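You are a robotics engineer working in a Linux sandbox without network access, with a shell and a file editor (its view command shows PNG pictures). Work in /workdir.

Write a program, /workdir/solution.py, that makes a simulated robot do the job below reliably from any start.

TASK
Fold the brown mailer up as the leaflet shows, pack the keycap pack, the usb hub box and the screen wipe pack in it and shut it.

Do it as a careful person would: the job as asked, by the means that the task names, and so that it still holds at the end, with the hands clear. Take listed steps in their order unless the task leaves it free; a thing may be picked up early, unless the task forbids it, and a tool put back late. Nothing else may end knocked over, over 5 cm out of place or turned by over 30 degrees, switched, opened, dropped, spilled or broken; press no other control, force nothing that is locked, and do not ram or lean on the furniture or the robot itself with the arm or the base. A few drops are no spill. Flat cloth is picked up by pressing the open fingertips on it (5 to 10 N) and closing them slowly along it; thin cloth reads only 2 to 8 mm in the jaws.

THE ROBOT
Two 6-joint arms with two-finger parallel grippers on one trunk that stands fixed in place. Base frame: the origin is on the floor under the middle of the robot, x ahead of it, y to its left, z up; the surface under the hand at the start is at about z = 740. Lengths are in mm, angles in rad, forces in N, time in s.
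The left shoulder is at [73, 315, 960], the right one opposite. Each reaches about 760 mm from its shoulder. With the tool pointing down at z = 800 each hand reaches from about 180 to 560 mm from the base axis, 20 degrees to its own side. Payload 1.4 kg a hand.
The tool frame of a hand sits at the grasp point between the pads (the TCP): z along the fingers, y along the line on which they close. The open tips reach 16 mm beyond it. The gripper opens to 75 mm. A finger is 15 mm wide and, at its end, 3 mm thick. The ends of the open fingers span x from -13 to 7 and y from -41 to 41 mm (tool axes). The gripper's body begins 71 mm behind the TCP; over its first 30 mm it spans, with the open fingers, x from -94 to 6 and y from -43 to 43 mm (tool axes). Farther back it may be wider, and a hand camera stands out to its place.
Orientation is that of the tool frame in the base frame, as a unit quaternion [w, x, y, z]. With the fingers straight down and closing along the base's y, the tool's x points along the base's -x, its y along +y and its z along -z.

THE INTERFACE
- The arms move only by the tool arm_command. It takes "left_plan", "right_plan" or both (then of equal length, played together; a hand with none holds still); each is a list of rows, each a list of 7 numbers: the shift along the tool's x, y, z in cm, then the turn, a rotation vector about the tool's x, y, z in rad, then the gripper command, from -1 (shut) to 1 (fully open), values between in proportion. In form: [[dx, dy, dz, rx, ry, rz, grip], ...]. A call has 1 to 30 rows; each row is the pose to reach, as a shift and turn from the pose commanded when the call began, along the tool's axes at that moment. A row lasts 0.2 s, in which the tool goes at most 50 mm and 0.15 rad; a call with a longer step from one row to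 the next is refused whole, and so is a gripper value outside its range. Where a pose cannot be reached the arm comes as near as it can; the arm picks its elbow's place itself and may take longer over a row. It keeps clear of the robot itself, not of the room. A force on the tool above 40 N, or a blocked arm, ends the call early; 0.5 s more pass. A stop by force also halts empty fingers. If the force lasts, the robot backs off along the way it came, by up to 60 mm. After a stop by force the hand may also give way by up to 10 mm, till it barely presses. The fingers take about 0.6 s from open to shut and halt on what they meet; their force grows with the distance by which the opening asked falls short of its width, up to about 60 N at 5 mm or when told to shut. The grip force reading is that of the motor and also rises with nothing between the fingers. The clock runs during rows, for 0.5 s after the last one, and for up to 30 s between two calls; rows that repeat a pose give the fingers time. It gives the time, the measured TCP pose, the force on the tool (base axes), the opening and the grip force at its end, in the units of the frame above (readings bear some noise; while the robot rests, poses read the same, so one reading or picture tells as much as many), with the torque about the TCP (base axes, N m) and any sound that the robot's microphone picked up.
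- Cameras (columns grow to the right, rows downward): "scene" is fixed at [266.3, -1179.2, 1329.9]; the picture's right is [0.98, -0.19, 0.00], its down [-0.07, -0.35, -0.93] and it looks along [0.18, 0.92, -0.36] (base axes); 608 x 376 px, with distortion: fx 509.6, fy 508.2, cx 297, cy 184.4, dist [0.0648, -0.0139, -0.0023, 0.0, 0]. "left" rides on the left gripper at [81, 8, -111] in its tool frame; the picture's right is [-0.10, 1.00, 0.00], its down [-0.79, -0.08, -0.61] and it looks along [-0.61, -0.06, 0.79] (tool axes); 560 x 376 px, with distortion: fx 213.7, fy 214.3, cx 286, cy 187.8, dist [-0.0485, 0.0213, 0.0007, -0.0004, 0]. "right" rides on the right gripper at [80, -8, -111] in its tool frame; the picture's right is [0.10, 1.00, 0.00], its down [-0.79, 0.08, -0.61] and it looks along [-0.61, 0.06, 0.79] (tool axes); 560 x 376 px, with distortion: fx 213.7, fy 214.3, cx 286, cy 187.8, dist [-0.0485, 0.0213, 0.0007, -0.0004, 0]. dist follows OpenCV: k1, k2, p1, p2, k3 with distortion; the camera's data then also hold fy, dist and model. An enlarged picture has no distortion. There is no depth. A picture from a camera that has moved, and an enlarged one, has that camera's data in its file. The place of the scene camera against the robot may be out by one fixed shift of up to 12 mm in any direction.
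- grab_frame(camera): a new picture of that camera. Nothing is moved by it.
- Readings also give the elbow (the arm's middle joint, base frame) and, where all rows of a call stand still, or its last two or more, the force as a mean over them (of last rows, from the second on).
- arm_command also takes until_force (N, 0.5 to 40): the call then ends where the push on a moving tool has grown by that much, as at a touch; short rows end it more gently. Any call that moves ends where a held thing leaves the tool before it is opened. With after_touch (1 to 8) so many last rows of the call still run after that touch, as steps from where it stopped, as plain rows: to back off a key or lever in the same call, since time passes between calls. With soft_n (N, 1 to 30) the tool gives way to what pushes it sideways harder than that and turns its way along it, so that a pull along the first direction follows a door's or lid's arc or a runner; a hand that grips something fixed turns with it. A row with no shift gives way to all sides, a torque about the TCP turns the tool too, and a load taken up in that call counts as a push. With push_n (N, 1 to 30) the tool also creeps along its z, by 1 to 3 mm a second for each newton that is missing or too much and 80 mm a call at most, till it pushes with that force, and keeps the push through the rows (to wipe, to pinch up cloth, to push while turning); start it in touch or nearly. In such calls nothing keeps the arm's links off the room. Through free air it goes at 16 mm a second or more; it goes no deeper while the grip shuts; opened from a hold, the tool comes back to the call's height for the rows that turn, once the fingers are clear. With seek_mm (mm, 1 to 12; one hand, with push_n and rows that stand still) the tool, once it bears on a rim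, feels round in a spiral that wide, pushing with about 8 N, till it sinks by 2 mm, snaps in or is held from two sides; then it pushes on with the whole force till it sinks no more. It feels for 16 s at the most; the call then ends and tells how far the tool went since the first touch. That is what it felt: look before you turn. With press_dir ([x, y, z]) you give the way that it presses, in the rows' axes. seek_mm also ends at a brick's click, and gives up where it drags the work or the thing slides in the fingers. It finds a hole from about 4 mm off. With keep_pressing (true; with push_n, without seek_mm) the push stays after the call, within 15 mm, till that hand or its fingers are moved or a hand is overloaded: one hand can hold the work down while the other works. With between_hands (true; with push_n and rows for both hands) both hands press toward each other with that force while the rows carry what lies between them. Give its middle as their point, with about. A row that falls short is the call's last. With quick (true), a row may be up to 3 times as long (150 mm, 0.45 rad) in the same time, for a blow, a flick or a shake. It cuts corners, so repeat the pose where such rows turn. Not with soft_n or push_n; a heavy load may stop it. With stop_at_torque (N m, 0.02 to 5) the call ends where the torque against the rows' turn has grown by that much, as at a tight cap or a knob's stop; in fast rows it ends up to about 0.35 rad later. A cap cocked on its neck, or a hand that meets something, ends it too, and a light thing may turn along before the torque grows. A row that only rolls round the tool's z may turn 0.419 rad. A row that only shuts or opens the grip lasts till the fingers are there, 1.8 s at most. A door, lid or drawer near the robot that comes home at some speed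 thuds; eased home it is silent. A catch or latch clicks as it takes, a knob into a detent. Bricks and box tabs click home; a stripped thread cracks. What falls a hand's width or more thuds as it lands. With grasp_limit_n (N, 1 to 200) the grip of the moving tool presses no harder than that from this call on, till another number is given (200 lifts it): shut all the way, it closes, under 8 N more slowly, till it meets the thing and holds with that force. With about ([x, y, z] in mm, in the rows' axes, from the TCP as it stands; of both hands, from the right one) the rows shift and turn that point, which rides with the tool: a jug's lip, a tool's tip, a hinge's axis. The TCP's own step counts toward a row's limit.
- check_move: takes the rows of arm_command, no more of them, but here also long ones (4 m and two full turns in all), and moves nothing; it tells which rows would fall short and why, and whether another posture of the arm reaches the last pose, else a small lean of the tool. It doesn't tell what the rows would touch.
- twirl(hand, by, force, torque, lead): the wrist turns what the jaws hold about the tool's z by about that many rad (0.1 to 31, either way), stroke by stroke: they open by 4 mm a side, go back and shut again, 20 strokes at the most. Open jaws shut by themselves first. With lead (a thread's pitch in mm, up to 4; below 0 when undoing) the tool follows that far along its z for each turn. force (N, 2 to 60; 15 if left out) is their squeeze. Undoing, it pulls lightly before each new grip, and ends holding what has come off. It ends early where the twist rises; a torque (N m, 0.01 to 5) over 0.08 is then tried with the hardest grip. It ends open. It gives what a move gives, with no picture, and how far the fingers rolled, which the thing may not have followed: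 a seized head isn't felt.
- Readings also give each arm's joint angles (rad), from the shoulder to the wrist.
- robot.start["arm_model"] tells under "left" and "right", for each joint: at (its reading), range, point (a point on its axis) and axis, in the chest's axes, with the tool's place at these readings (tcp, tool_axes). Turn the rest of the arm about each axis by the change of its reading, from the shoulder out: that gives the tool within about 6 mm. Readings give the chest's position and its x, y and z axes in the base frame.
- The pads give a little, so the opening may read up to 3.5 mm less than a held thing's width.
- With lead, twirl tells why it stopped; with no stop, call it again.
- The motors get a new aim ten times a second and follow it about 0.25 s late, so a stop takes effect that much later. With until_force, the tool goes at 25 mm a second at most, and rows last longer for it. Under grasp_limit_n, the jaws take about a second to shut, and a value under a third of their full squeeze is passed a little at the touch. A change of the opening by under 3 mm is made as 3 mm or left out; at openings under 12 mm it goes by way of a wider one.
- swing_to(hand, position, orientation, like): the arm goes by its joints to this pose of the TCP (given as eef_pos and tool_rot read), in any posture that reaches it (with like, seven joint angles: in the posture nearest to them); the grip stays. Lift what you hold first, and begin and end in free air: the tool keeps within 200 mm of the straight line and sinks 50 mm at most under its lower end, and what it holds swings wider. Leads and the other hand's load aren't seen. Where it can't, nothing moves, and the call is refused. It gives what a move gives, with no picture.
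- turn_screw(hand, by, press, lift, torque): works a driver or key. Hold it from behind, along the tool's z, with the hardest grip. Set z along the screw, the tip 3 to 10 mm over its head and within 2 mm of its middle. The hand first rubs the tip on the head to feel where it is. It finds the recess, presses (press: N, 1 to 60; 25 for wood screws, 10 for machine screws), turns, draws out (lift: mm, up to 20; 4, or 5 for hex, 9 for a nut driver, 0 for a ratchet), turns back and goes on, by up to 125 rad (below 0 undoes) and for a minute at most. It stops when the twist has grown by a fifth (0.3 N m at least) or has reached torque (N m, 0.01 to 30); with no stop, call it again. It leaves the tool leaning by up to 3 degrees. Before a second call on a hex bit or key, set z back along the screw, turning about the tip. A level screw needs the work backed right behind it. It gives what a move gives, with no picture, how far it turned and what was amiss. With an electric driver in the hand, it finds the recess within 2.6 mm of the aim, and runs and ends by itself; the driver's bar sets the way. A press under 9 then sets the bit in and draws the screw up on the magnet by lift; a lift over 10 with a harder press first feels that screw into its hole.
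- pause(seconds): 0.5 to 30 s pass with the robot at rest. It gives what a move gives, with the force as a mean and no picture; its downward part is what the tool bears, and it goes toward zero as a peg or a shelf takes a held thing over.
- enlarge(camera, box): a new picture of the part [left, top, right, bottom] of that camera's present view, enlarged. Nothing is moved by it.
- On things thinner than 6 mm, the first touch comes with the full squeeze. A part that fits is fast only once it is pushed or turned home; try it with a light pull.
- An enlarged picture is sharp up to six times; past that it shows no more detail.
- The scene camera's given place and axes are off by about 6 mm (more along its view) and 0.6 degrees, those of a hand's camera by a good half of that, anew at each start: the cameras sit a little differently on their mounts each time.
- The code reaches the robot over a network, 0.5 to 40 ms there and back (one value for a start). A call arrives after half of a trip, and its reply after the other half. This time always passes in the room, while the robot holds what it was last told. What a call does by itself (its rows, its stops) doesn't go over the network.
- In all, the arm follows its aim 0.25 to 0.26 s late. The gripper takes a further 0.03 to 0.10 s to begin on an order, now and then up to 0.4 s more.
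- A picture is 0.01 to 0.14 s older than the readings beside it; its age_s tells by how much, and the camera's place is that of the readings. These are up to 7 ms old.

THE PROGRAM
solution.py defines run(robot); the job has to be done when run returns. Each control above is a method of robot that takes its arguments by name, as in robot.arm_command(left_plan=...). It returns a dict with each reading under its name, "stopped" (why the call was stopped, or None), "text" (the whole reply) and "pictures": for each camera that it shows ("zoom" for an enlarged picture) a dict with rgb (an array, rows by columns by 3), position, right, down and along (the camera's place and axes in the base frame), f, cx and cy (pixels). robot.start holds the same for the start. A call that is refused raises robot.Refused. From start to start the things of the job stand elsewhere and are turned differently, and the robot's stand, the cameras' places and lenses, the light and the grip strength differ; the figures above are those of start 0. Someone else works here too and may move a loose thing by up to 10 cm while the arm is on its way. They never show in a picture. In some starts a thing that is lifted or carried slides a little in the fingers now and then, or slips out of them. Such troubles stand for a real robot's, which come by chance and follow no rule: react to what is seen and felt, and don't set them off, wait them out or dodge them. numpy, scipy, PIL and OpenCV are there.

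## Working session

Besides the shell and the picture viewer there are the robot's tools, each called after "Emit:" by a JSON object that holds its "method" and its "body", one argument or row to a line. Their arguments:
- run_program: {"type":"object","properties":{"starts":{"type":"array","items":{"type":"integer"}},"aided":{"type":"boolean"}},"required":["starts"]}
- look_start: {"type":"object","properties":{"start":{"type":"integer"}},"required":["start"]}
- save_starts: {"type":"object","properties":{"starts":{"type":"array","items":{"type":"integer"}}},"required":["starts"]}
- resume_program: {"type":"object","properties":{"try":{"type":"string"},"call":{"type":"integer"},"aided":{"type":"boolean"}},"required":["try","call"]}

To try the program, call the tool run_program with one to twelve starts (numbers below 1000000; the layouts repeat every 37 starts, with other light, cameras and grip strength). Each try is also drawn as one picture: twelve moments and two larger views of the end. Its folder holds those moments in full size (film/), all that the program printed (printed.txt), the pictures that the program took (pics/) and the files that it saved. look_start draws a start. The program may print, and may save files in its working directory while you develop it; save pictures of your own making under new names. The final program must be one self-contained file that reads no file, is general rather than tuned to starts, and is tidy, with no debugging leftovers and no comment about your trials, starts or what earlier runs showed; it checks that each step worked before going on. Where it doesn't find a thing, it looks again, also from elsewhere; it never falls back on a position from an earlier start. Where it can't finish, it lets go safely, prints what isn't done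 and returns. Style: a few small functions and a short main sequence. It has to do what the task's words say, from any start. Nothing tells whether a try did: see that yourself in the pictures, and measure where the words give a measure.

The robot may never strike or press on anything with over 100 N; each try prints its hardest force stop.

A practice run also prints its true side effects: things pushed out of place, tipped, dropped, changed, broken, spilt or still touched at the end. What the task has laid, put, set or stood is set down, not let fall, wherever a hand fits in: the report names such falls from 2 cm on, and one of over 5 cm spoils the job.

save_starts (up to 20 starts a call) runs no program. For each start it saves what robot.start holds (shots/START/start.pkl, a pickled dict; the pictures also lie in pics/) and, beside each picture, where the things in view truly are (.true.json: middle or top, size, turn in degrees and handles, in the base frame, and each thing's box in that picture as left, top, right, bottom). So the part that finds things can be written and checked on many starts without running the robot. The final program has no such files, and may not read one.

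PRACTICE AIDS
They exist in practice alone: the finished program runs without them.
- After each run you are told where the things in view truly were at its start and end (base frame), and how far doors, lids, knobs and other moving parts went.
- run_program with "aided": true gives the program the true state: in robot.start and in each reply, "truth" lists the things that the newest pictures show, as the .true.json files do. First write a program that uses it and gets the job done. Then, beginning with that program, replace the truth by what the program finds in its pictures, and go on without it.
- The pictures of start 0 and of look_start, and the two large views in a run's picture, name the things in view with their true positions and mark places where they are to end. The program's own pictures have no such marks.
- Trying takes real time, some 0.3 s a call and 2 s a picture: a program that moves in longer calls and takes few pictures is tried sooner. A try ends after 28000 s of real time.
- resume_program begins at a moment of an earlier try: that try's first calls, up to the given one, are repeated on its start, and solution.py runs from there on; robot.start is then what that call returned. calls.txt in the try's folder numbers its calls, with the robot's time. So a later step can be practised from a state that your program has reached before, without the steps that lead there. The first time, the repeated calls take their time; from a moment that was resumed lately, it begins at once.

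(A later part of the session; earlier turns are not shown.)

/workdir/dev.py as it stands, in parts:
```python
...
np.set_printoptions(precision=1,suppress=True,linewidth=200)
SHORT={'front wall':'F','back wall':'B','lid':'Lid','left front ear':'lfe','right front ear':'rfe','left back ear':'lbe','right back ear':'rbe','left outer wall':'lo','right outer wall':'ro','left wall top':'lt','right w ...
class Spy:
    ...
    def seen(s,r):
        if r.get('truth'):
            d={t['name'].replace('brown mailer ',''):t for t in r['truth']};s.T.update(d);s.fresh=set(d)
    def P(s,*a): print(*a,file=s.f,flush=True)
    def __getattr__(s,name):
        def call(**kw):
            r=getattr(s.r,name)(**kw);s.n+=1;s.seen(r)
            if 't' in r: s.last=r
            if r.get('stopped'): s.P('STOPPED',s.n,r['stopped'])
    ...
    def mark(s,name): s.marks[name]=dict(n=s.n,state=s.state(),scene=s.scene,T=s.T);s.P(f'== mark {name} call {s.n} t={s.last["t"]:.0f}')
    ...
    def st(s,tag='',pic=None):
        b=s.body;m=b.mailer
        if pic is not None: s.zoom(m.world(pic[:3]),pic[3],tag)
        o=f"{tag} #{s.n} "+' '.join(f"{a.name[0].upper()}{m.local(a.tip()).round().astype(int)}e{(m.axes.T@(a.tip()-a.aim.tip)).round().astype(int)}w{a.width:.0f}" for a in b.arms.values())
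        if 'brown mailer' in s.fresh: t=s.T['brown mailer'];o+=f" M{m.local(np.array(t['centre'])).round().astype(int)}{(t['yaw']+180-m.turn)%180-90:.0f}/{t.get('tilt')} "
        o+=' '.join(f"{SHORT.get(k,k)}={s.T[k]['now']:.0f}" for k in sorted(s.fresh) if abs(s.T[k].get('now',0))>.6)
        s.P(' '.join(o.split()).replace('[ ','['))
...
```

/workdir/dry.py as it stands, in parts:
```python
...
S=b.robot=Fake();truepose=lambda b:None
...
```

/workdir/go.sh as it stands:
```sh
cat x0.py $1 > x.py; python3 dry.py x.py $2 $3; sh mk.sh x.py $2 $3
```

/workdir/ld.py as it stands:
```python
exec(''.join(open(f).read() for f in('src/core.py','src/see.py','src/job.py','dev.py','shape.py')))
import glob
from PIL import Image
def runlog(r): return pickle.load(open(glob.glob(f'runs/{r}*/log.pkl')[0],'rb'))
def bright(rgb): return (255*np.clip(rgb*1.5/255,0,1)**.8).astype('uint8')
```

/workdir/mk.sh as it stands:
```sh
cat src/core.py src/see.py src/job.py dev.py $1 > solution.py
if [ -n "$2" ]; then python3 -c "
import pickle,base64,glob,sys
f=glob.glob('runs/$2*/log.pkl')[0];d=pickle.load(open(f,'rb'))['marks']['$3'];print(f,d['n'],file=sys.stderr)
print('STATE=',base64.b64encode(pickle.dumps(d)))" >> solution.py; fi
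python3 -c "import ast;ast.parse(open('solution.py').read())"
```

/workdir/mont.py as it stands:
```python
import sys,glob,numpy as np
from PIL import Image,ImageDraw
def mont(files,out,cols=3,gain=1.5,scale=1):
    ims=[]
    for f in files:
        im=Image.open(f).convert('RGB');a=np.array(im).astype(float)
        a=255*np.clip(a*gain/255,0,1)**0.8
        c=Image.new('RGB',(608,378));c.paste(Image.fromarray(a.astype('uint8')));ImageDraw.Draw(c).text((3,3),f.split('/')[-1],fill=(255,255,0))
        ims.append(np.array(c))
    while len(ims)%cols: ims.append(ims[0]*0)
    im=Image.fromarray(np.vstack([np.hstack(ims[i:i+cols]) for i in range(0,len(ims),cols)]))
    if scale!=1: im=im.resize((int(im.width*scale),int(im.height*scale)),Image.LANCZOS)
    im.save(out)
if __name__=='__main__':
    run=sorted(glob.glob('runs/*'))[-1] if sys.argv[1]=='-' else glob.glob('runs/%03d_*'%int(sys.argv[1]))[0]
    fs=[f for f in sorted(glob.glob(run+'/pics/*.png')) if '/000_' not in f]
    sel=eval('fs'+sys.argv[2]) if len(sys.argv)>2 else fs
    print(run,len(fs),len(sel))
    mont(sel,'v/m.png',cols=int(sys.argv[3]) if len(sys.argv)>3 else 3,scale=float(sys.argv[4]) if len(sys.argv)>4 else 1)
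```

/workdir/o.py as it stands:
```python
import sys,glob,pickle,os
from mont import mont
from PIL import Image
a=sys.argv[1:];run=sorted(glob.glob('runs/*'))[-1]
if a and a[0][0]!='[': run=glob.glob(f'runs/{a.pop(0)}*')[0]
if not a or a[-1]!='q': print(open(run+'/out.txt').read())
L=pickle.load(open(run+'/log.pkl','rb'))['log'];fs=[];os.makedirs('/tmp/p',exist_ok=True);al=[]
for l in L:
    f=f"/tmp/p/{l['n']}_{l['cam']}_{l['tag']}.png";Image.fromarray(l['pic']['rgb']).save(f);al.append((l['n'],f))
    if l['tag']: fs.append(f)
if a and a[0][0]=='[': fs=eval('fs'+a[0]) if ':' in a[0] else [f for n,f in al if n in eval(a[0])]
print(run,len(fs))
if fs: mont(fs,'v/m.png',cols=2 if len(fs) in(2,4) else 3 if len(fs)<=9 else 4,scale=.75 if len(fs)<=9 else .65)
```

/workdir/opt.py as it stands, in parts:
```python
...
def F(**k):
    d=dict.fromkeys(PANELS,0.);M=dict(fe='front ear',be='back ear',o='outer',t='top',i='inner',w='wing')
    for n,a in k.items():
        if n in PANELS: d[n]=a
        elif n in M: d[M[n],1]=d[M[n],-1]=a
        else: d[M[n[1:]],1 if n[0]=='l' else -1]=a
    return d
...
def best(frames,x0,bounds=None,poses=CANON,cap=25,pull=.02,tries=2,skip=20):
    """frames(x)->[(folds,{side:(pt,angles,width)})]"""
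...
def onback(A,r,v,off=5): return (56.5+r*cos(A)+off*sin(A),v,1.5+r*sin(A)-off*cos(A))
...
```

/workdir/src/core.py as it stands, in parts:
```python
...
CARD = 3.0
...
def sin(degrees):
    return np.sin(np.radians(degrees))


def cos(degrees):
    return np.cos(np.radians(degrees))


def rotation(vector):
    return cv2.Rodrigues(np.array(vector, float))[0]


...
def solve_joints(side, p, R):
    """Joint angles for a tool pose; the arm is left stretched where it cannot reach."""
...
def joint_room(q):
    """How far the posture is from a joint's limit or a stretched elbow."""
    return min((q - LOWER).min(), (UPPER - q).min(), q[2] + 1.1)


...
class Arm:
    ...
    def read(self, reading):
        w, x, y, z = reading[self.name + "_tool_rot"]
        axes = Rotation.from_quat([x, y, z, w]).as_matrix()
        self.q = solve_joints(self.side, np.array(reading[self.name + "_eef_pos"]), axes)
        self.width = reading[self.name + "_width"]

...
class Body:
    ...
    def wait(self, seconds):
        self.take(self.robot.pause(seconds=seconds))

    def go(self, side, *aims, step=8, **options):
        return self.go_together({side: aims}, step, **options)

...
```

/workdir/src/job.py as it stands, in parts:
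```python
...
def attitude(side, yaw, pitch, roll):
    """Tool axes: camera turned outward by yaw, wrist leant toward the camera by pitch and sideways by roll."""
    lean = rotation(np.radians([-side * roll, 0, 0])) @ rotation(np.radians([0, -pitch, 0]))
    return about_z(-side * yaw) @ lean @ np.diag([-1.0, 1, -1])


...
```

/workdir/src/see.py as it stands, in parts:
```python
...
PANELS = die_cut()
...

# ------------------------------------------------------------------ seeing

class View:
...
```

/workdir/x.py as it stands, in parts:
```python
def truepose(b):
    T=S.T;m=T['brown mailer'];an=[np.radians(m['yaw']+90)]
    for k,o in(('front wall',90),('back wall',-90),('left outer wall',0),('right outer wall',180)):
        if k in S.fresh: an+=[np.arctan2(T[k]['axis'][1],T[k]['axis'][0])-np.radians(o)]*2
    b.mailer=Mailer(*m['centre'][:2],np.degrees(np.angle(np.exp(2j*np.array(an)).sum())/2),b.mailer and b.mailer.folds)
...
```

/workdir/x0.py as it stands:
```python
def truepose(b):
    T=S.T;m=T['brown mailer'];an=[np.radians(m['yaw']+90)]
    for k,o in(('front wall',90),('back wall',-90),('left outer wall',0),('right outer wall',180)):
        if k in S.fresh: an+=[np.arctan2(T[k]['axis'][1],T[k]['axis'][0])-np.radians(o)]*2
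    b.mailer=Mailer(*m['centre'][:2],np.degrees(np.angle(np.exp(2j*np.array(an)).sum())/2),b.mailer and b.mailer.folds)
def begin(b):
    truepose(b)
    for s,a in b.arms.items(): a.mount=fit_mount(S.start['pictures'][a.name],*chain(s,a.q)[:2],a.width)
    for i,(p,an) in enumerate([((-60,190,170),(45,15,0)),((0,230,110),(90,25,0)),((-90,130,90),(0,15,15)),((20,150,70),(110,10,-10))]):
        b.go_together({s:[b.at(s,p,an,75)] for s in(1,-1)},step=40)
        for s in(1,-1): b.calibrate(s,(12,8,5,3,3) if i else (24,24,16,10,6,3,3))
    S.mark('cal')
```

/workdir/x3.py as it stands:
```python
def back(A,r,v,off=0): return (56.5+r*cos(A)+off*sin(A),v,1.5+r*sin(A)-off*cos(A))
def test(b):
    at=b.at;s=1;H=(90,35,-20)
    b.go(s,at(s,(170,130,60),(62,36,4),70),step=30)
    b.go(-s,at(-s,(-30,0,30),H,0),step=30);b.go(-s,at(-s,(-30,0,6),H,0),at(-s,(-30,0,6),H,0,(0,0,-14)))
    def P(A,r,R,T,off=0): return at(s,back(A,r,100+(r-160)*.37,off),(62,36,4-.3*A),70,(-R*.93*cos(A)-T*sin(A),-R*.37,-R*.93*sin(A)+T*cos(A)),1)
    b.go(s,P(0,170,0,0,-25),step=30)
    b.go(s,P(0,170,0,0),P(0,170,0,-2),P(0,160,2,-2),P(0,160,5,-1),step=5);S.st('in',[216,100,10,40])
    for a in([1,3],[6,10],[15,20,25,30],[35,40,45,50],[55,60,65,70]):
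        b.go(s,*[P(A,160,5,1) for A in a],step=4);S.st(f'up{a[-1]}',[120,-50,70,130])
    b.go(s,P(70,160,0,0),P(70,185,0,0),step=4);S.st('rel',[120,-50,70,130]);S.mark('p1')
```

Emit:
{"method": "resume_program", "body": {
  "try": "017_start14",
  "call": 12,
  "aided": true
}}

```text
start 14: the program ran to its end; ended at 34 s after 18 calls; force stops 0; side effects: parcel is still touched; picture: runs/023_start14/film.png
truly, at the start (base frame, mm): brown mailer middle [391.0, -1.0, 741.0], turned -85.0 degrees; keycap pack middle [450.0, 319.0, 749.0], turned -15.0 degrees; brown mailer inside top [395.0, -1.0, 743.0], turned -85.0 degrees; usb hub box middle [552.0, 203.0, 749.0], turned -135.0 degrees; screen wipe pack middle [459.0, -332.0, 748.0], turned -82.0 degrees; brown mailer right front ear middle [314.0, -123.0, 741.0], turned to -0.0 degrees (shut 90.0, open 0.0); brown mailer right outer wall middle [402.0, -126.0, 741.0], turned to -0.0 degrees (shut 90.0, open 0.0); brown mailer front wall middle [304.0, -9.0, 741.0], turned to -0.0 degrees (shut 90.0, open 0.0); brown mailer right wall top middle [404.0, -161.0, 741.0], turned to 0.0 degrees (shut 90.0, open 0.0); brown mailer right inner wall middle [407.0, -195.0, 741.0], turned to 0.0 degrees (shut 90.0, open 0.0); brown mailer right back ear middle [487.0, -109.0, 741.0], turned to 0.0 degrees (shut 90.0, open 0.0); brown mailer back wall middle [479.0, 6.0, 741.0], turned to -0.0 degrees (shut 90.0, open 0.0); brown mailer left front ear middle [295.0, 106.0, 741.0], turned to -0.0 degrees (shut 90.0, open 0.0); brown mailer left outer wall middle [381.0, 123.0, 741.0], turned to -0.0 degrees (shut 90.0, open 0.0); brown mailer right lid wing middle [574.0, -92.0, 741.0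], turned to 0.0 degrees (shut 90.0, open 0.0); brown mailer left wall top middle [378.0, 158.0, 741.0], turned to 0.0 degrees (shut 90.0, open 0.0)
truly, at the end (base frame, mm): brown mailer middle [391.0, -1.0, 741.0], turned -85.0 degrees; keycap pack middle [450.0, 319.0, 749.0], turned -15.0 degrees; brown mailer inside top [395.0, -1.0, 743.0], turned -85.0 degrees; usb hub box middle [552.0, 203.0, 749.0], turned -135.0 degrees; screen wipe pack middle [459.0, -332.0, 748.0], turned -82.0 degrees; brown mailer front wall middle [304.0, -9.0, 742.0], turned to 0.0 degrees (shut 90.0, open 0.0); brown mailer right front ear middle [315.0, -123.0, 742.0], turned to 0.0 degrees (shut 90.0, open 0.0); brown mailer right outer wall middle [402.0, -126.0, 741.0], turned to 0.0 degrees (shut 90.0, open 0.0); brown mailer back wall middle [478.0, 6.0, 748.0], turned to 12.5 degrees (shut 90.0, open 0.0); brown mailer left front ear middle [295.0, 106.0, 742.0], turned to 0.0 degrees (shut 90.0, open 0.0); brown mailer left outer wall middle [381.0, 123.0, 741.0], turned to 0.0 degrees (shut 90.0, open 0.0); brown mailer right wall top middle [405.0, -161.0, 742.0], turned to -0.0 degrees (shut 90.0, open 0.0); brown mailer right back ear middle [486.0, -109.0, 748.0], turned to -0.0 degrees (shut 90.0, open 0.0); brown mailer left back ear middle [467.0, 120.0, 748.0], turned to -0.0 degrees (shut 90.0, open 0.0); brown mailer left lid wing middle [554.0, 118.0, 766.0], turned to 0.7 degrees (shut 90.0, open 0.0); brown mailer left wall top middle [378.0, 158.0, 742.0], turned to -0.0 degrees (shut 90.0, open 0.0)
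truly, parts that move: brown mailer right front ear turns from 90 (shut) to 0 (open) degrees: -0 at the start, -0 to -0 on the way, 0 at the end; brown mailer right outer wall turns from 90 (shut) to 0 (open) degrees: -0 at the start, -0 to -0 on the way, 0 at the end; brown mailer front wall turns from 90 (shut) to 0 (open) degrees: -0 at the start, -0 to -0 on the way, 0 at the end; brown mailer right wall top turns from 90 (shut) to 0 (open) degrees: 0 at the start, 0 to 0 on the way, -0 at the end; brown mailer right inner wall turns from 90 (shut) to 0 (open) degrees: 0 at the start, 0 to 0 on the way, 0 at the end; brown mailer right back ear turns from 90 (shut) to 0 (open) degrees: 0 at the start, 0 to 0 on the way, -0 at the end; brown mailer back wall turns from 90 (shut) to 0 (open) degrees: -0 at the start, -0 to 39.9 on the way, 12.5 at the end; brown mailer left front ear turns from 90 (shut) to 0 (open) degrees: -0 at the start, -0 to -0 on the way, 0 at the end
```

```bash
cd /workdir && python3 o.py
```

```text
in #18 L[191 81 8]e[5 -2 4]w71 R[-33 -6 5]e[-3 -6 -1]w0 M[0 0 1]0/0
up3 #20 L[188 79 13]e[2 -5 1]w71 R[-33 -6 5]e[-3 -6 -1]w0 M[0 0 1]0/0 B=1
up10 #22 L[185 79 29]e[2 -4 -1]w71 R[-33 -6 5]e[-3 -6 -1]w0 M[0 0 1]0/0 B=5 lw=2 Lid=4
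up30 #24 L[167 80 77]e[3 -3 -2]w71 R[-33 -6 5]e[-3 -6 -1]w0 M[0 0 1]0/0 B=19 lw=6 Lid=12
up50 #26 L[134 80 118]e[5 -4 0]w71 R[-33 -6 5]e[-3 -6 -1]w0 M[0 0 1]0/0 B=40 lw=6 Lid=12
up70 #28 L[54 80 117]e[-28 -4 -25]w70 R[-33 -6 5]e[-3 -6 -1]w0 M[0 0 1]0/0 B=12 lw=1
rel #30 L[89 95 162]e[-1 2 -3]w70 R[-33 -6 5]e[-3 -6 -1]w0 M[0 0 1]0/0 B=12 lw=1
== mark p1 call 30 t=34

runs/023_start14 7
```

View /workdir/v/m.png

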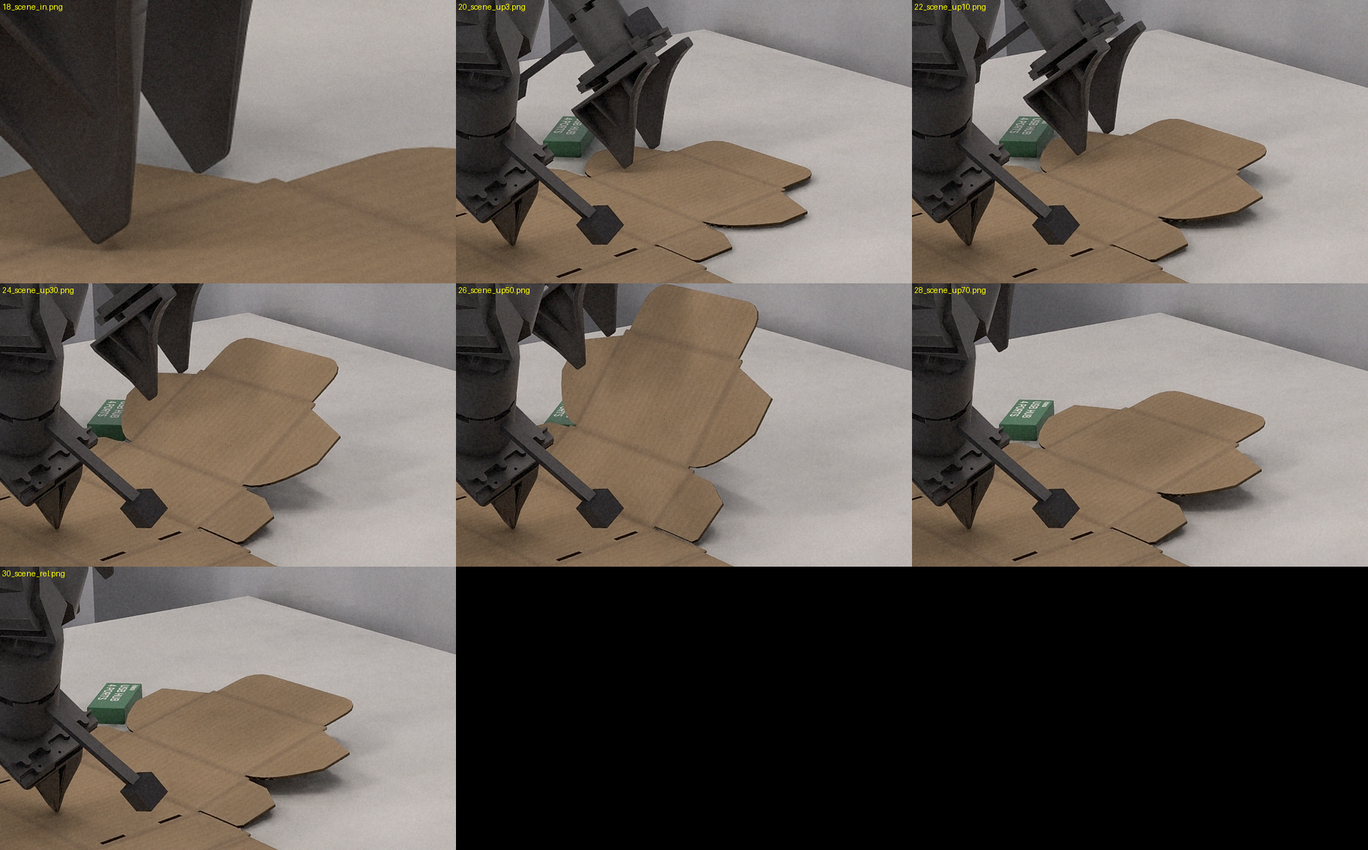

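```bash
cd /workdir
python3 - <<'E'
s=open('/workdir/src/see.py').read()
s=s.replace('''# ------------------------------------------------------------------ seeing
''','''def folded(panel, point, *angles):
    """Where a point of a panel comes to lie when the panel, its parent and so on are folded by these angles."""
    for angle in angles:
        panel, hinge, axis, _ = PANELS[panel]
        point = (*hinge, CARD / 2) + rotation(np.radians(angle) * np.array([*axis, 0])) @ np.subtract(point, (*hinge, CARD / 2))
    return point


# ------------------------------------------------------------------ seeing
''')
open('/workdir/src/see.py','w').write(s)
E
cat > x4.py <<'E'
def test(b):
    at=b.at;s=1;H=(90,35,-20)
    def P(A,bend=1,R=None,out=0,ov=16):
        lam=np.interp(A,[10,40,80],[-2,10,35]);mu=max(lam,A+12*bend-90);a=A+7*bend
        R=np.interp(A,[20,50,105,150],[5,2.5,3,1]) if R is None else R;T=1.5*bend
        p=folded(('wing',1),(216.3+out,100+.37*out,0),5*bend,12*bend,A)+ov*np.array([sin(mu),0,-cos(mu)])
        k=np.interp(A,[20,80],[.37,0])
        return at(s,p,(np.interp(A,[30,110],[62,100]),36,-lam),70,(-R*cos(a)-T*sin(a),-R*k,-R*sin(a)+T*cos(a)),1)
    b.go(s,P(25,0,0,14),P(12,0,0,14),step=20)
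    b.go(s,P(12,0,2),P(12,0),step=5);S.st('in',[216,100,30,60])
    for a in([25,30],[40,50,60],[70,80,90],[97,105]):
        b.go(s,*[P(A) for A in a],step=6);S.st(f'up{a[-1]}',[60,0,90,150])
    b.go(-s,at(-s,(-30,0,15),H),step=4);b.go(-s,at(-s,(-60,230,60),(80,30,0)),step=25);S.st('free',[60,0,90,150])
    for a in([112,120],[130,140]):
        b.go(s,*[P(A) for A in a],step=6);S.st(f'up{a[-1]}',[0,0,90,150])
    b.go(s,*[P(A) for A in(130,120,110,100)],P(85,.5,1),P(70,0,0),P(55,0,0),P(55,0,0,30),step=8);S.st('rel',[60,0,90,150]);S.mark('p2')
E
sh go.sh x4.py 023 p1
```

```text
runs/023_start14/log.pkl 30
```

Emit:
{"method": "resume_program", "body": {
  "try": "023_start14",
  "call": 30,
  "aided": true
}}

```text
start 14: the program ran to its end; ended at 68 s after 21 calls; force stops 0; side effects: none; picture: runs/024_start14/film.png
truly, at the start (base frame, mm): brown mailer middle [391.0, -1.0, 741.0], turned -85.0 degrees; keycap pack middle [450.0, 319.0, 749.0], turned -15.0 degrees; brown mailer inside top [395.0, -1.0, 743.0], turned -85.0 degrees; usb hub box middle [552.0, 203.0, 749.0], turned -135.0 degrees; screen wipe pack middle [459.0, -332.0, 748.0], turned -82.0 degrees; brown mailer right front ear middle [314.0, -123.0, 741.0], turned to -0.0 degrees (shut 90.0, open 0.0); brown mailer right outer wall middle [402.0, -126.0, 741.0], turned to -0.0 degrees (shut 90.0, open 0.0); brown mailer front wall middle [304.0, -9.0, 741.0], turned to -0.0 degrees (shut 90.0, open 0.0); brown mailer right wall top middle [404.0, -161.0, 741.0], turned to 0.0 degrees (shut 90.0, open 0.0); brown mailer right inner wall middle [407.0, -195.0, 741.0], turned to 0.0 degrees (shut 90.0, open 0.0); brown mailer right back ear middle [487.0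, -109.0, 741.0], turned to 0.0 degrees (shut 90.0, open 0.0); brown mailer back wall middle [479.0, 6.0, 741.0], turned to -0.0 degrees (shut 90.0, open 0.0); brown mailer left front ear middle [295.0, 106.0, 741.0], turned to -0.0 degrees (shut 90.0, open 0.0); brown mailer left outer wall middle [381.0, 123.0, 741.0], turned to -0.0 degrees (shut 90.0, open 0.0); brown mailer right lid wing middle [574.0, -92.0, 741.0], turned to 0.0 degrees (shut 90.0, open 0.0); brown mailer left wall top middle [378.0, 158.0, 741.0], turned to 0.0 degrees (shut 90.0, open 0.0)
truly, at the end (base frame, mm): brown mailer middle [402.0, -21.0, 741.0], turned -74.0 degrees; keycap pack middle [450.0, 319.0, 749.0], turned -15.0 degrees; brown mailer inside top [406.0, -20.0, 743.0], turned -74.0 degrees; usb hub box middle [552.0, 203.0, 749.0], turned -135.0 degrees; screen wipe pack middle [459.0, -332.0, 748.0], turned -82.0 degrees; brown mailer left lid wing middle [486.0, 113.0, 842.0], turned to 1.0 degrees (shut 90.0, open 0.0); brown mailer tuck flap middle [558.0, 24.0, 912.0], turned to -1.3 degrees (shut 90.0, open 0.0); brown mailer right front ear middle [351.0, -156.0, 742.0], turned to 0.0 degrees (shut 90.0, open 0.0); brown mailer lid middle [516.0, 12.0, 842.0], turned to 0.3 degrees (shut 90.0, open 0.0); brown mailer right inner wall middle [457.0, -208.0, 742.0], turned to 0.0 degrees (shut 90.0, open 0.0); brown mailer right wall top middle [447.0, -175.0, 742.0], turned to 0.0 degrees (shut 90.0, open 0.0); brown mailer left back ear middle [439.0, 109.0, 767.0], turned to -0.1 degrees (shut 90.0, open 0.0); brown mailer right outer wall middle [437.0, -141.0, 742.0], turned to 0.0 degrees (shut 90.0, open 0.0); brown mailer back wall middle [472.0, -1.0,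 768.0], turned to 58.1 degrees (shut 90.0, open 0.0); brown mailer left outer wall middle [367.0, 99.0, 741.0], turned to -0.0 degrees (shut 90.0, open 0.0); brown mailer right back ear middle [504.0, -111.0, 767.0], turned to -0.1 degrees (shut 90.0, open 0.0)
truly, parts that move: brown mailer right front ear turns from 90 (shut) to 0 (open) degrees: -0 at the start, -0 to -0 on the way, 0 at the end; brown mailer right outer wall turns from 90 (shut) to 0 (open) degrees: -0 at the start, -0 to -0 on the way, 0 at the end; brown mailer front wall turns from 90 (shut) to 0 (open) degrees: -0 at the start, -0 to 0.1 on the way, 0.1 at the end; brown mailer right wall top turns from 90 (shut) to 0 (open) degrees: 0 at the start, 0 to 0 on the way, 0 at the end; brown mailer right inner wall turns from 90 (shut) to 0 (open) degrees: 0 at the start, 0 to 0 on the way, 0 at the end; brown mailer right back ear turns from 90 (shut) to 0 (open) degrees: 0 at the start, -0.1 to 0 on the way, -0.1 at the end; brown mailer back wall turns from 90 (shut) to 0 (open) degrees: -0 at the start, -0 to 105.3 on the way, 58.1 at the end; brown mailer left front ear turns from 90 (shut) to 0 (open) degrees: -0 at the start, -0 to 0.9 on the way, 0.9 at the end
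```

```bash
cd /workdir && python3 o.py
```

```text
in #33 L[185 85 18]e[3 2 0]w71 R[-33 -6 5]e[-3 -6 -1]w0 M[0 0 1]0/0 B=6 lw=1 Lid=-2
up30 #35 L[161 85 83]e[8 2 5]w71 R[-33 -6 5]e[-3 -6 -1]w0 M[0 0 1]0/0 B=30 lw=3 Lid=3
up60 #37 L[101 95 127]e[9 2 7]w71 R[-33 -6 5]e[-3 -6 -1]w0 M[0 0 1]0/0 B=55 lw=6 Lid=10
up90 #39 L[27 102 135]e[10 2 9]w71 R[-33 -6 5]e[-3 -6 -1]w0 M[0 0 1]0/0 B=86 lw=5 Lid=10
up105 #41 L[-14 106 120]e[9 2 5]w71 R[-33 -6 5]e[-3 -6 -1]w0 M[0 0 1]0/0 B=105 lw=10 Lid=5 tuck flap=-6
free #44 L[-21 103 118]e[2 -1 3]w70 R[-56 -229 60]e[4 1 0]w0 M[-4 -6 1]9/0 lw=4 Lid=6 tuck flap=-1
up120 #46 L[-55 98 103]e[2 -7 7]w71 R[-61 -229 59]e[-1 1 -1]w0 M[-4 -6 2]9/0 lw=4 Lid=6 tuck flap=-1
up140 #48 L[-90 108 60]e[2 3 0]w70 R[-61 -229 59]e[-1 1 -1]w0 M[-1 6 2]18/0 lfe=1 lw=4 Lid=6 tuck flap=-1
rel #51 L[144 103 134]e[3 1 5]w70 R[-61 -229 59]e[-1 1 -1]w0 M[9 -21 1]11/0 B=58 lw=1 tuck flap=-1
== mark p2 call 51 t=68

runs/024_start14 9
```

View /workdir/v/m.png

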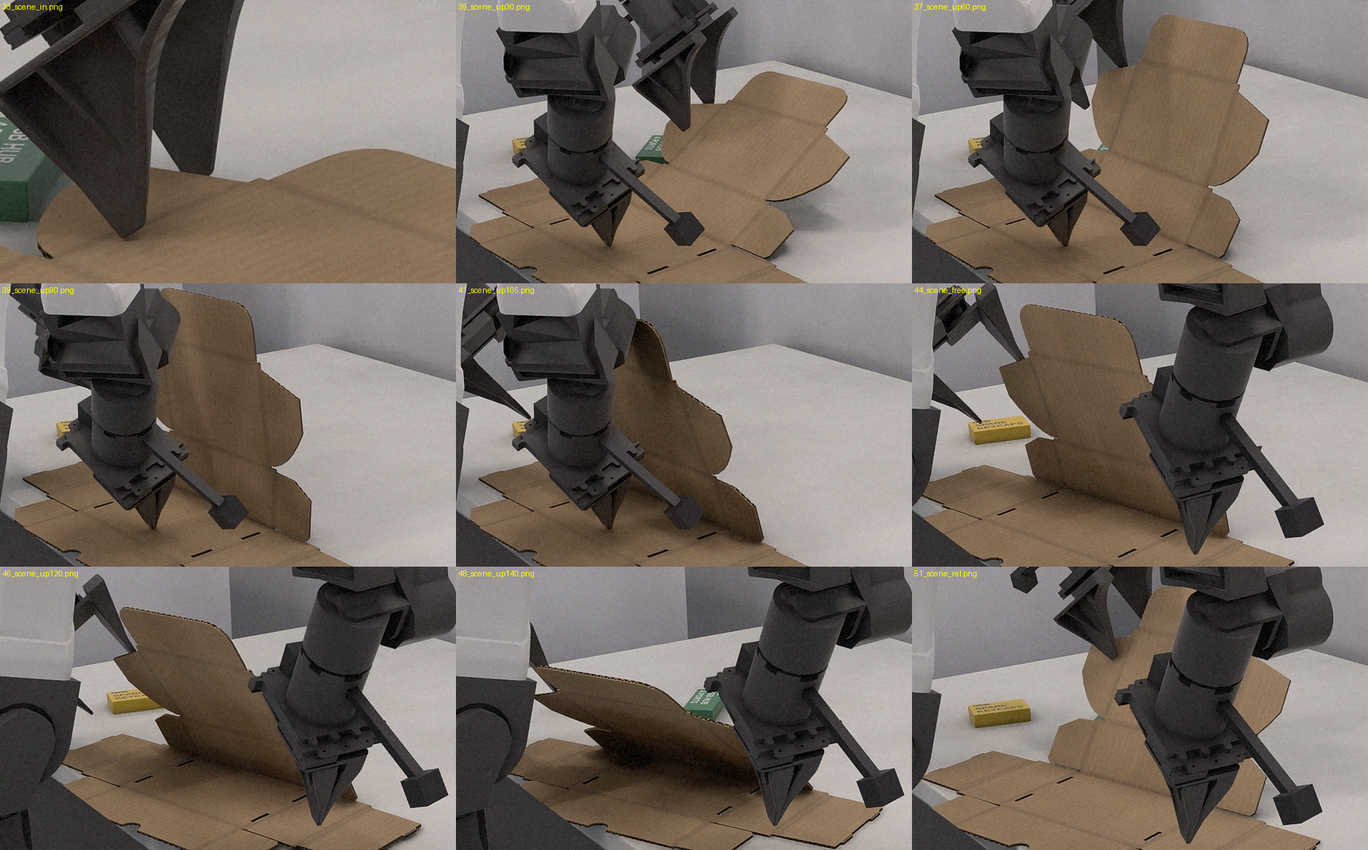

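```bash
cd /workdir && sed -i "s/        if pic is not None: s.zoom(m.world(pic\[:3\]),pic\[3\],tag)/        if isinstance(pic,str): s.snap(pic.rstrip('!'),tag if pic[-1]=='!' else '')\n        elif pic is not None: s.zoom(m.world(pic[:3]),pic[3],tag)/" dev.py && cat > x4.py <<'E'
def test(b):
    at=b.at;s=1;H=(90,40,0);S.st('a','scene');truepose(b)
    def P(A,bend=1,R=None,out=0,ov=16):
        lam=np.interp(A,[10,40,80],[-2,10,35]);mu=max(lam,A+8*bend-90);a=A+5*bend
        R=np.interp(A,[20,50,105,150],[5,2,1,0]) if R is None else R;T=1.2*bend
        p=folded(('wing',1),(216.3+out,100+.37*out,0),5*bend,8*bend,A)+ov*np.array([sin(mu),0,-cos(mu)])
        return at(s,p,(np.interp(A,[30,110],[62,90]),40,-lam),60,(-R*cos(a)-T*sin(a),0,-R*sin(a)+T*cos(a)),1)
    b.go(-s,at(-s,(0,178,30),H,75),step=20);b.go(-s,at(-s,(0,178,5),H,75),at(-s,(0,178,5),H,75,(0,0,-22)));S.st('hold','left')
    r=58
    for top,dwell,fast in((120,0,1),(120,0,0),(140,0,1),(140,0,0),(140,10,0),(140,10,1),(155,20,1)):
        b.go(s,P(r-8,0,0,30),step=30);b.go(s,P(r-8,0,0),P(r,0,0),*[P(A) for A in np.linspace(r+15,top,8)],step=10)
        S.st(f'top{top}','left' if top<150 else [0,0,60,150])
        if dwell: b.wait(dwell)
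        if fast: b.go(s,P(top,1,0,30),step=8);b.go(s,*[P(A,0,0,35) for A in np.linspace(top,r,5)],step=30)
        else: b.go(s,*[P(A) for A in np.linspace(top,95,6)],P(r,0,0),P(r,0,0,30),step=8)
        S.st(f'rel dwell{dwell} fast{fast}','left');r=S.T['back wall']['now']
    b.wait(20);S.st('later','left!');S.mark('p3')
E
sh go.sh x4.py 024 p2; python3 dry.py x.py 024 p2 402 -21 16 | tail -4
```

```text
[26] 4 {'room1': (0.04, [-0.86, -0.22, 1.44, -0.56, -0.04, 0.85])}
[26] 13 {'room1': (0.09, [-0.82, -0.33, 1.39, -0.4, -0.08, 0.88])}
[26] 4 {'room1': (0.04, [-0.86, -0.22, 1.44, -0.56, -0.04, 0.85])}
[26] 13 {'room1': (0.09, [-0.82, -0.33, 1.39, -0.4, -0.08, 0.88])}
[23] 7 {'room1': (0.04, [-0.86, 0.3, 1.44, -1.08, -0.04, 0.85])}
[23] 7 {'platform': (3.38, 1, 'wrist')}
[26] 4 {'platform': (-13.16, 1, 'motor')}
[26] 13 {'platform': (0.18, 1, 'motor')}Traceback (most recent call last):
  File "/workdir/dry.py", line 53, in <module>
    DRY=True;test(b)
             ~~~~^^^
  File "x", line 26, in test
    n=max(map(len,rows.values()));W={}
             ^^^^^^^^^^^^^^^^^^^^^^^^^
  File "<string>", line 228, in go
  File "<string>", line 239, in go_together
sol.Trouble: the left arm does not reach
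runs/024_start14/log.pkl 51
```

```bash
cd /workdir && sed -i "s/s=1;H/s=-1;H/; s/\[-2,10,35\]/[-2,10,28]/; s/'left' if top<150 else \[0,0,60,150\]/[30,0,40,100]/; s/fast{fast}','left')/fast{fast}',[50,0,30,60])/" x4.py && sh go.sh x4.py 024 p2 2>/dev/null >/dev/null; python3 dry.py x.py 024 p2 402 -21 16 2>&1 | tail -4
```

```text
(no output)
```

Emit:
{"method": "resume_program", "body": {
  "try": "024_start14",
  "call": 51,
  "aided": true
}}

```text
start 14: the program ran to its end; ended at 201 s after 49 calls; force stops 0; side effects: parcel right dust is still touched; parcel left inner is still touched; picture: runs/025_start14/film.png
truly, at the start (base frame, mm): brown mailer middle [391.0, -1.0, 741.0], turned -85.0 degrees; keycap pack middle [450.0, 319.0, 749.0], turned -15.0 degrees; brown mailer inside top [395.0, -1.0, 743.0], turned -85.0 degrees; usb hub box middle [552.0, 203.0, 749.0], turned -135.0 degrees; screen wipe pack middle [459.0, -332.0, 748.0], turned -82.0 degrees; brown mailer right front ear middle [314.0, -123.0, 741.0], turned to -0.0 degrees (shut 90.0, open 0.0); brown mailer right outer wall middle [402.0, -126.0, 741.0], turned to -0.0 degrees (shut 90.0, open 0.0); brown mailer front wall middle [304.0, -9.0, 741.0], turned to -0.0 degrees (shut 90.0, open 0.0); brown mailer right wall top middle [404.0, -161.0, 741.0], turned to 0.0 degrees (shut 90.0, open 0.0); brown mailer right inner wall middle [407.0, -195.0, 741.0], turned to 0.0 degrees (shut 90.0, open 0.0); brown mailer right back ear middle [487.0, -109.0, 741.0], turned to 0.0 degrees (shut 90.0, open 0.0); brown mailer back wall middle [479.0, 6.0, 741.0], turned to -0.0 degrees (shut 90.0, open 0.0); brown mailer left front ear middle [295.0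, 106.0, 741.0], turned to -0.0 degrees (shut 90.0, open 0.0); brown mailer left outer wall middle [381.0, 123.0, 741.0], turned to -0.0 degrees (shut 90.0, open 0.0); brown mailer right lid wing middle [574.0, -92.0, 741.0], turned to 0.0 degrees (shut 90.0, open 0.0); brown mailer left wall top middle [378.0, 158.0, 741.0], turned to 0.0 degrees (shut 90.0, open 0.0)
truly, at the end (base frame, mm): brown mailer middle [367.0, -50.0, 742.0], turned -68.0 degrees; keycap pack middle [450.0, 319.0, 749.0], turned -15.0 degrees; brown mailer inside top [370.0, -49.0, 743.0], turned -68.0 degrees; usb hub box middle [552.0, 203.0, 749.0], turned -135.0 degrees; screen wipe pack middle [459.0, -332.0, 748.0], turned -82.0 degrees; brown mailer right lid wing middle [365.0, -164.0, 800.0], turned to 1.7 degrees (shut 90.0, open 0.0); brown mailer left inner wall middle [293.0, 129.0, 741.0], turned to 0.1 degrees (shut 90.0, open 0.0); brown mailer right front ear middle [330.0, -189.0, 742.0], turned to 0.1 degrees (shut 90.0, open 0.0); brown mailer left wall top middle [306.0, 98.0, 741.0], turned to 0.0 degrees (shut 90.0, open 0.0); brown mailer left back ear middle [356.0, 70.0, 764.0], turned to -10.9 degrees (shut 90.0, open 0.0); brown mailer tuck flap middle [254.0, -96.0, 830.0], turned to -1.3 degrees (shut 90.0, open 0.0); brown mailer left outer wall middle [319.0, 65.0, 742.0], turned to -0.1 degrees (shut 90.0, open 0.0); brown mailer lid middle [326.0, -67.0, 800.0], turned to 18.6 degrees (shut 90.0, open 0.0); brown mailer front wall middle [285.0, -83.0, 742.0], turned to 0.0 degrees (shut 90.0, open 0.0); brown mailer right outer wall middle [414.0, -166.0, 742.0], turned to 0.1 degrees (shut 90.0, open 0.0); brown mailer right wall top middle [427.0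, -198.0, 742.0], turned to 0.0 degrees (shut 90.0, open 0.0)
truly, parts that move: brown mailer right front ear turns from 90 (shut) to 0 (open) degrees: -0 at the start, -0 to 0.1 on the way, 0.1 at the end; brown mailer right outer wall turns from 90 (shut) to 0 (open) degrees: -0 at the start, -0 to 0.1 on the way, 0.1 at the end; brown mailer front wall turns from 90 (shut) to 0 (open) degrees: -0 at the start, -0 to 0.1 on the way, 0 at the end; brown mailer right wall top turns from 90 (shut) to 0 (open) degrees: 0 at the start, 0 to 0 on the way, 0 at the end; brown mailer right inner wall turns from 90 (shut) to 0 (open) degrees: 0 at the start, 0 to 0 on the way, 0 at the end; brown mailer right back ear turns from 90 (shut) to 0 (open) degrees: 0 at the start, -4.4 to 0 on the way, -2.9 at the end; brown mailer back wall turns from 90 (shut) to 0 (open) degrees: -0 at the start, -0 to 105.3 on the way, 77.3 at the end; brown mailer left front ear turns from 90 (shut) to 0 (open) degrees: -0 at the start, -0 to 0.9 on the way, 0.8 at the end
```

```bash
cd /workdir && python3 o.py '[-6:]'
```

```text
a #52 L[144 103 134]e[3 1 5]w70 R[-61 -229 59]e[-1 1 -1]w0 M[9 -21 1]11/0 B=58 lw=1 tuck flap=-1
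hold #55 L[-6 183 3]e[-6 5 -2]w73 R[-111 -190 59]e[-1 1 -1]w0 M[-13 -15 2]14/0 lfe=1 lw=1
top120 #58 L[-7 184 3]e[-7 6 -2]w73 R[-53 -101 104]e[-2 -1 -2]w60 M[-13 -15 2]14/0 Lid=4 rw=2 tuck flap=-1
rel dwell0 fast1 #61 L[-7 184 3]e[-7 6 -2]w73 R[139 -106 138]e[1 -2 -4]w60 M[-14 -16 2]14/0 B=67 lfe=1 lw=1 Lid=1 rw=1
top120 #64 L[-7 184 3]e[-7 6 -2]w73 R[-53 -102 104]e[-1 -2 -2]w60 M[-14 -16 2]14/0 Lid=4 rw=2
rel dwell0 fast0 #66 L[-7 184 3]e[-7 6 -2]w73 R[112 -102 149]e[0 1 0]w60 M[-14 -16 2]14/0 B=67 lfe=1 lw=1 Lid=1 rw=2
top140 #70 L[-7 184 3]e[-7 6 -2]w73 R[-80 -103 74]e[7 -3 4]w60 M[-14 -16 2]14/0 lbe=-2 lw=1 Lid=13 rw=2
rel dwell0 fast1 #73 L[-7 184 3]e[-7 6 -2]w74 R[110 -106 152]e[-2 0 -2]w60 M[-17 -17 2]13/0 B=76 lbe=-1 lfe=1 lw=1 Lid=1 rbe=-1 rw=1
top140 #76 L[-7 184 3]e[-7 6 -2]w74 R[-80 -102 75]e[6 -2 4]w60 M[-17 -17 2]13/0 lbe=-2 Lid=12 rbe=-2 rw=2
rel dwell0 fast0 #79 L[-7 184 3]e[-7 6 -2]w74 R[85 -104 156]e[-1 2 -1]w60 M[-17 -17 2]13/0 B=77 lbe=-1 lfe=1 lw=1 Lid=1 rbe=-1 rw=2
top140 #82 L[-7 184 3]e[-7 6 -2]w74 R[-80 -101 74]e[7 -1 4]w60 M[-17 -17 2]13/0 lbe=-3 Lid=11 rbe=-3 rw=2
rel dwell10 fast0 #86 L[-7 184 3]e[-7 6 -2]w74 R[80 -105 157]e[-1 1 -2]w60 M[-18 -17 2]13/0 B=80 lbe=-1 lfe=1 lw=1 Lid=1 rbe=-1 rw=2
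top140 #89 L[-7 184 3]e[-7 6 -2]w74 R[-80 -103 74]e[6 -3 4]w60 M[-18 -17 2]13/0 lbe=-3 Lid=12 rbe=-3 rw=2
rel dwell10 fast1 #93 L[-7 184 3]e[-7 6 -2]w74 R[75 -108 163]e[1 0 -2]w60 M[-26 -17 2]11/0 B=80 lbe=-1 lfe=1 lw=1 Lid=1 rbe=-1 rw=2
top155 #97 L[-7 184 3]e[-7 6 -2]w74 R[-90 -101 51]e[15 -1 14]w60 M[-26 -17 1]11/0 lbe=-7 Lid=20 rw=2 tuck flap=-5
STOPPED 99 stopped in row 4 (right hand): the held thing left the tool; the commanded pose is now the measured one
Traceback (most recent call last):
  File "solution.py", line 522, in run
    S.body=b;test(b)
             ~~~~^^^
  File "solution.py", line 550, in test
    if fast: b.go(s,P(top,1,0,30),step=8);b.go(s,*[P(A,0,0,35) for A in np.linspace(top,r,5)],step=30)
             ~~~~^^^^^^^^^^^^^^^^^^^^^^^^
  File "solution.py", line 228, in go
    return self.go_together({side: aims}, step, **options)
           ~~~~~~~~~~~~~~~~^^^^^^^^^^^^^^^^^^^^^^^^^^^^^^^
  File "solution.py", line 247, in go_together
    raise Trouble(reply["stopped"] or "a move fell short")
sol.Trouble: stopped in row 4 (right hand): the held thing left the tool; the commanded pose is now the measured one

fail #100 L[-3 179 8]e[-3 1 3]w74 R[-122 -105 57]e[12 6 11]w60 M[-42 -18 2]6/0 lbe=-11 Lid=19 rw=2 tuck flap=-1

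runs/025_start14 6
```

View /workdir/v/m.png

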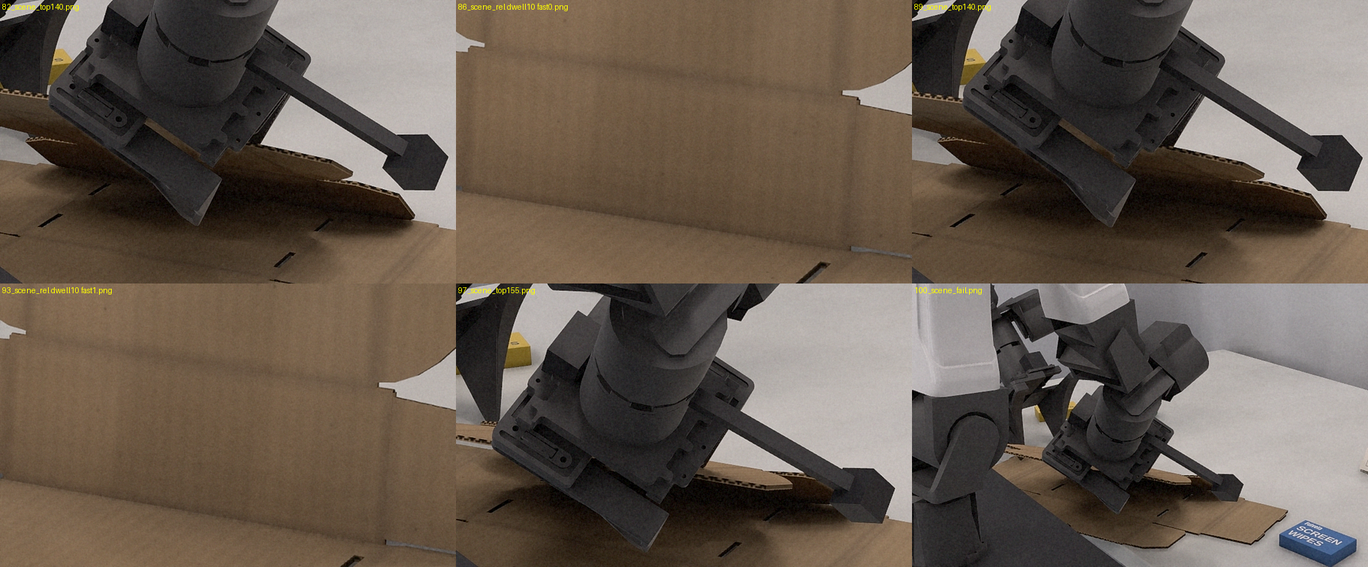

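```bash
cd /workdir && python3 - <<'E'
s=open('dev.py').read()
s=s.replace("s.T.update(d);s.fresh=set(d)\n","""s.T.update(d);s.fresh=set(d)
            for w,sg in(('back',1),('front',-1)):
                for sd,k in((1,'left'),(-1,'right')):
                    if w+' wall' not in d and f'{k} {w} ear' in d:
                        a=np.array(d[f'{k} {w} ear']['axis'])*sd;s.T[w+' wall']=dict(s.T.get(w+' wall',{}),now=np.degrees(np.arctan2(a[2]*sg,np.hypot(*a[:2])*np.sign(a[0]))),fake=1);s.fresh.add(w+' wall')
""").replace("'lid':'Lid',","'lid':'Lid','tuck flap':'T',")
open('dev.py','w').write(s)
s=open('x0.py').read()
s=s.replace("if k in S.fresh: an","if k in S.fresh and 'fake' not in T[k]: an")
open('x0.py','w').write(s)
E
cat > p1.py <<'E'
from opt import *
best(lambda x:[(F(back=A),{-1:(onback(A,105,82,0),(90,x[0],max(90-A,-55)),3),**({1:((-30,0,5),x[1:4],0)} if A<110 else {})}) for A in(80,98,125,152)],[55,90,30,-20],skip=200-120-15,tries=1,poses=[(340,10,3),(340,-10,-3),(395,10,3),(395,-10,-3)])
for p in(50,55,60,65,70): print(p,[[round(joint_room(solve_joints(1,np.array(onback(A,105,82,0))+[X,0,740]-16*attitude(1,90,p,max(90-A,-55))[:,2],attitude(1,90,p,max(90-A,-55)))),2) for A in(75,90,120,152)] for X in(300,340,395)])
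E
python3 p1.py | sed 's/np.float64//g'
```

```text
[32, 90, 30, -20] [('3:wrist-1-platform', -24), ('3:motor-1-platform', -20), ('0:rail-1-tuck', -4), ('2:rail-1-tuck', -4), ('1:rail-1-tuck', -3), ('3:rail-1-tuck', -2)]
50 [[(0.64), (0.73), (0.19), (-0.82)], [(0.64), (0.72), (0.33), (-0.49)], [(0.48), (0.7), (0.54), (-0.13)]]
55 [[(0.56), (0.64), (0.16), (-0.96)], [(0.55), (0.63), (0.31), (-0.58)], [(0.55), (0.61), (0.53), (-0.18)]]
60 [[(0.47), (0.55), (0.14), (-1.04)], [(0.47), (0.54), (0.3), (-0.63)], [(0.47), (0.52), (0.52), (-0.22)]]
65 [[(0.39), (0.46), (0.14), (-1.06)], [(0.39), (0.45), (0.3), (-0.65)], [(0.39), (0.43), (0.53), (-0.24)]]
70 [[(0.31), (0.37), (0.14), (-1.04)], [(0.31), (0.36), (0.3), (-0.65)], [(0.3), (0.35), (0.45), (-0.25)]]
```

```bash
cd /workdir && cat > p1.py <<'E'
from opt import *
P=[(340,10,3),(340,-10,-3),(395,10,3)]
for r in(105,85):
  best(lambda x:[(F(back=A,lid=8),{-1:(onback(A+2,r,82,2),(x[0],x[1],x[2]),70,1)}) for A in(105,130,152)],[90,55,-15],skip=30,tries=2,poses=P)
  best(lambda x:[(F(back=A,lid=8),{-1:(onback(A+2,r,82,5),(x[0],x[1],x[2]),0)}) for A in(105,130,152)],[90,55,-5],skip=30,tries=2,poses=P)
E
python3 p1.py
```

```text
[105, 57, 5] [("0:rail-1-('wing', -1)", 24), ('2:cam-1-table', 27), ("1:finger-1-('wing', -1)", 27), ("2:finger-1-('wing', -1)", 30), ('0:room-1j5', 33), ("0:finger-1-('wing', -1)", 33)]
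[106, 38, 9] [("0:finger-1-('wing', -1)", 24), ('0:room-1j3', 24), ('0:rail-1-tuck', 25), ("1:finger-1-('wing', -1)", 44), ('1:room-1j3', 46), ("1:rail-1-('wing', -1)", 48)]
[109, 55, -17] [("2:finger-1-('wing', -1)", 8), ("0:rail-1-('wing', -1)", 9), ('2:cam-1-table', 14), ("0:finger-1-('wing', -1)", 17), ('0:room-1j5', 19), ("1:rail-1-('wing', -1)", 20)]
[110, 49, 7] [("0:rail-1-('wing', -1)", 20), ('0:room-1j3', 21), ("0:finger-1-('wing', -1)", 21), ('1:room-1j5', 32), ('2:room-1j5', 34), ('0:room-1j5', 36)]
```

```bash
cd /workdir && cat > x4.py <<'E'
def test(b):
    at=b.at;s=1;H=(90,40,0)
    def P(A,bend=1,R=None,out=0,ov=16):
        I=lambda *v:np.interp(A,[10,40,80,100,125,155],v)
        lam=I(-2,8,20,15,5,5);mu=max(lam,A+7*bend-90);a=A+4*bend
        R=I(5,3,1.5,1.5,1,0) if R is None else R;T=I(1.5,1.5,1.2,1.2,1.8,4.5)*bend
        p=folded(('wing',1),(216.3+out,100+.37*out,0),4*bend,7*bend,A)+ov*np.array([sin(mu),0,-cos(mu)])
        k=I(0,0,0,0,1,1);p=p*(1-k)+k*folded('lid',(152,82,-2),7,A)
        return at(s,p,(I(62,65,85,95,107,107),I(36,36,42,48,56,56),-lam),70,(-R*cos(a)-T*sin(a),-R*I(.37,.2,0,0,0,0),-R*sin(a)+T*cos(a)),1)
    b.go(s,P(25,0,0,14),P(12,0,0,14),step=20)
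    b.go(s,P(12,0,2),P(12,0),step=5)
    b.go(s,*[P(A) for A in range(25,96,10)],step=8);S.st('up95','right')
    b.go(s,P(80,.6),P(65,.2,0),P(50,0,0),P(42,0,0,5));S.st('rest','right');r=S.T['back wall']['now']
    b.go(-s,at(-s,(-30,0,20),(90,35,-20)),step=6)
    b.go(-s,at(-s,(0,178,30),H,75),step=25);b.go(-s,at(-s,(0,178,5),H,75),at(-s,(0,178,5),H,75,(0,0,-20)));S.st('hold','right')
    for top,dwell in((125,0),(125,10),(140,10),(150,10),(157,10)):
        way=[P(r,0,0),*[P(A) for A in np.linspace(r+15,top,12)]]
        b.go(s,*way,step=10)
        S.st(f'top{top}','right')
        if dwell: b.wait(dwell);S.st('dwelt',[20,0,50,110])
        b.go(s,*way[::-1],P(r-5,0,0,5),step=10)
        S.st(f'rel','right');r=S.T['back wall']['now']
        if r>86: break
    b.go(s,P(r-5,0,0,35));S.st('later',[20,0,90,150]);S.mark('p3')
E
sh go.sh x4.py 023 p1
```

```text
[30] 14 {'table': (19.64, 1, 'cam')}
[33] 30 {'table': (19.64, 1, 'cam')}runs/023_start14/log.pkl 30
```

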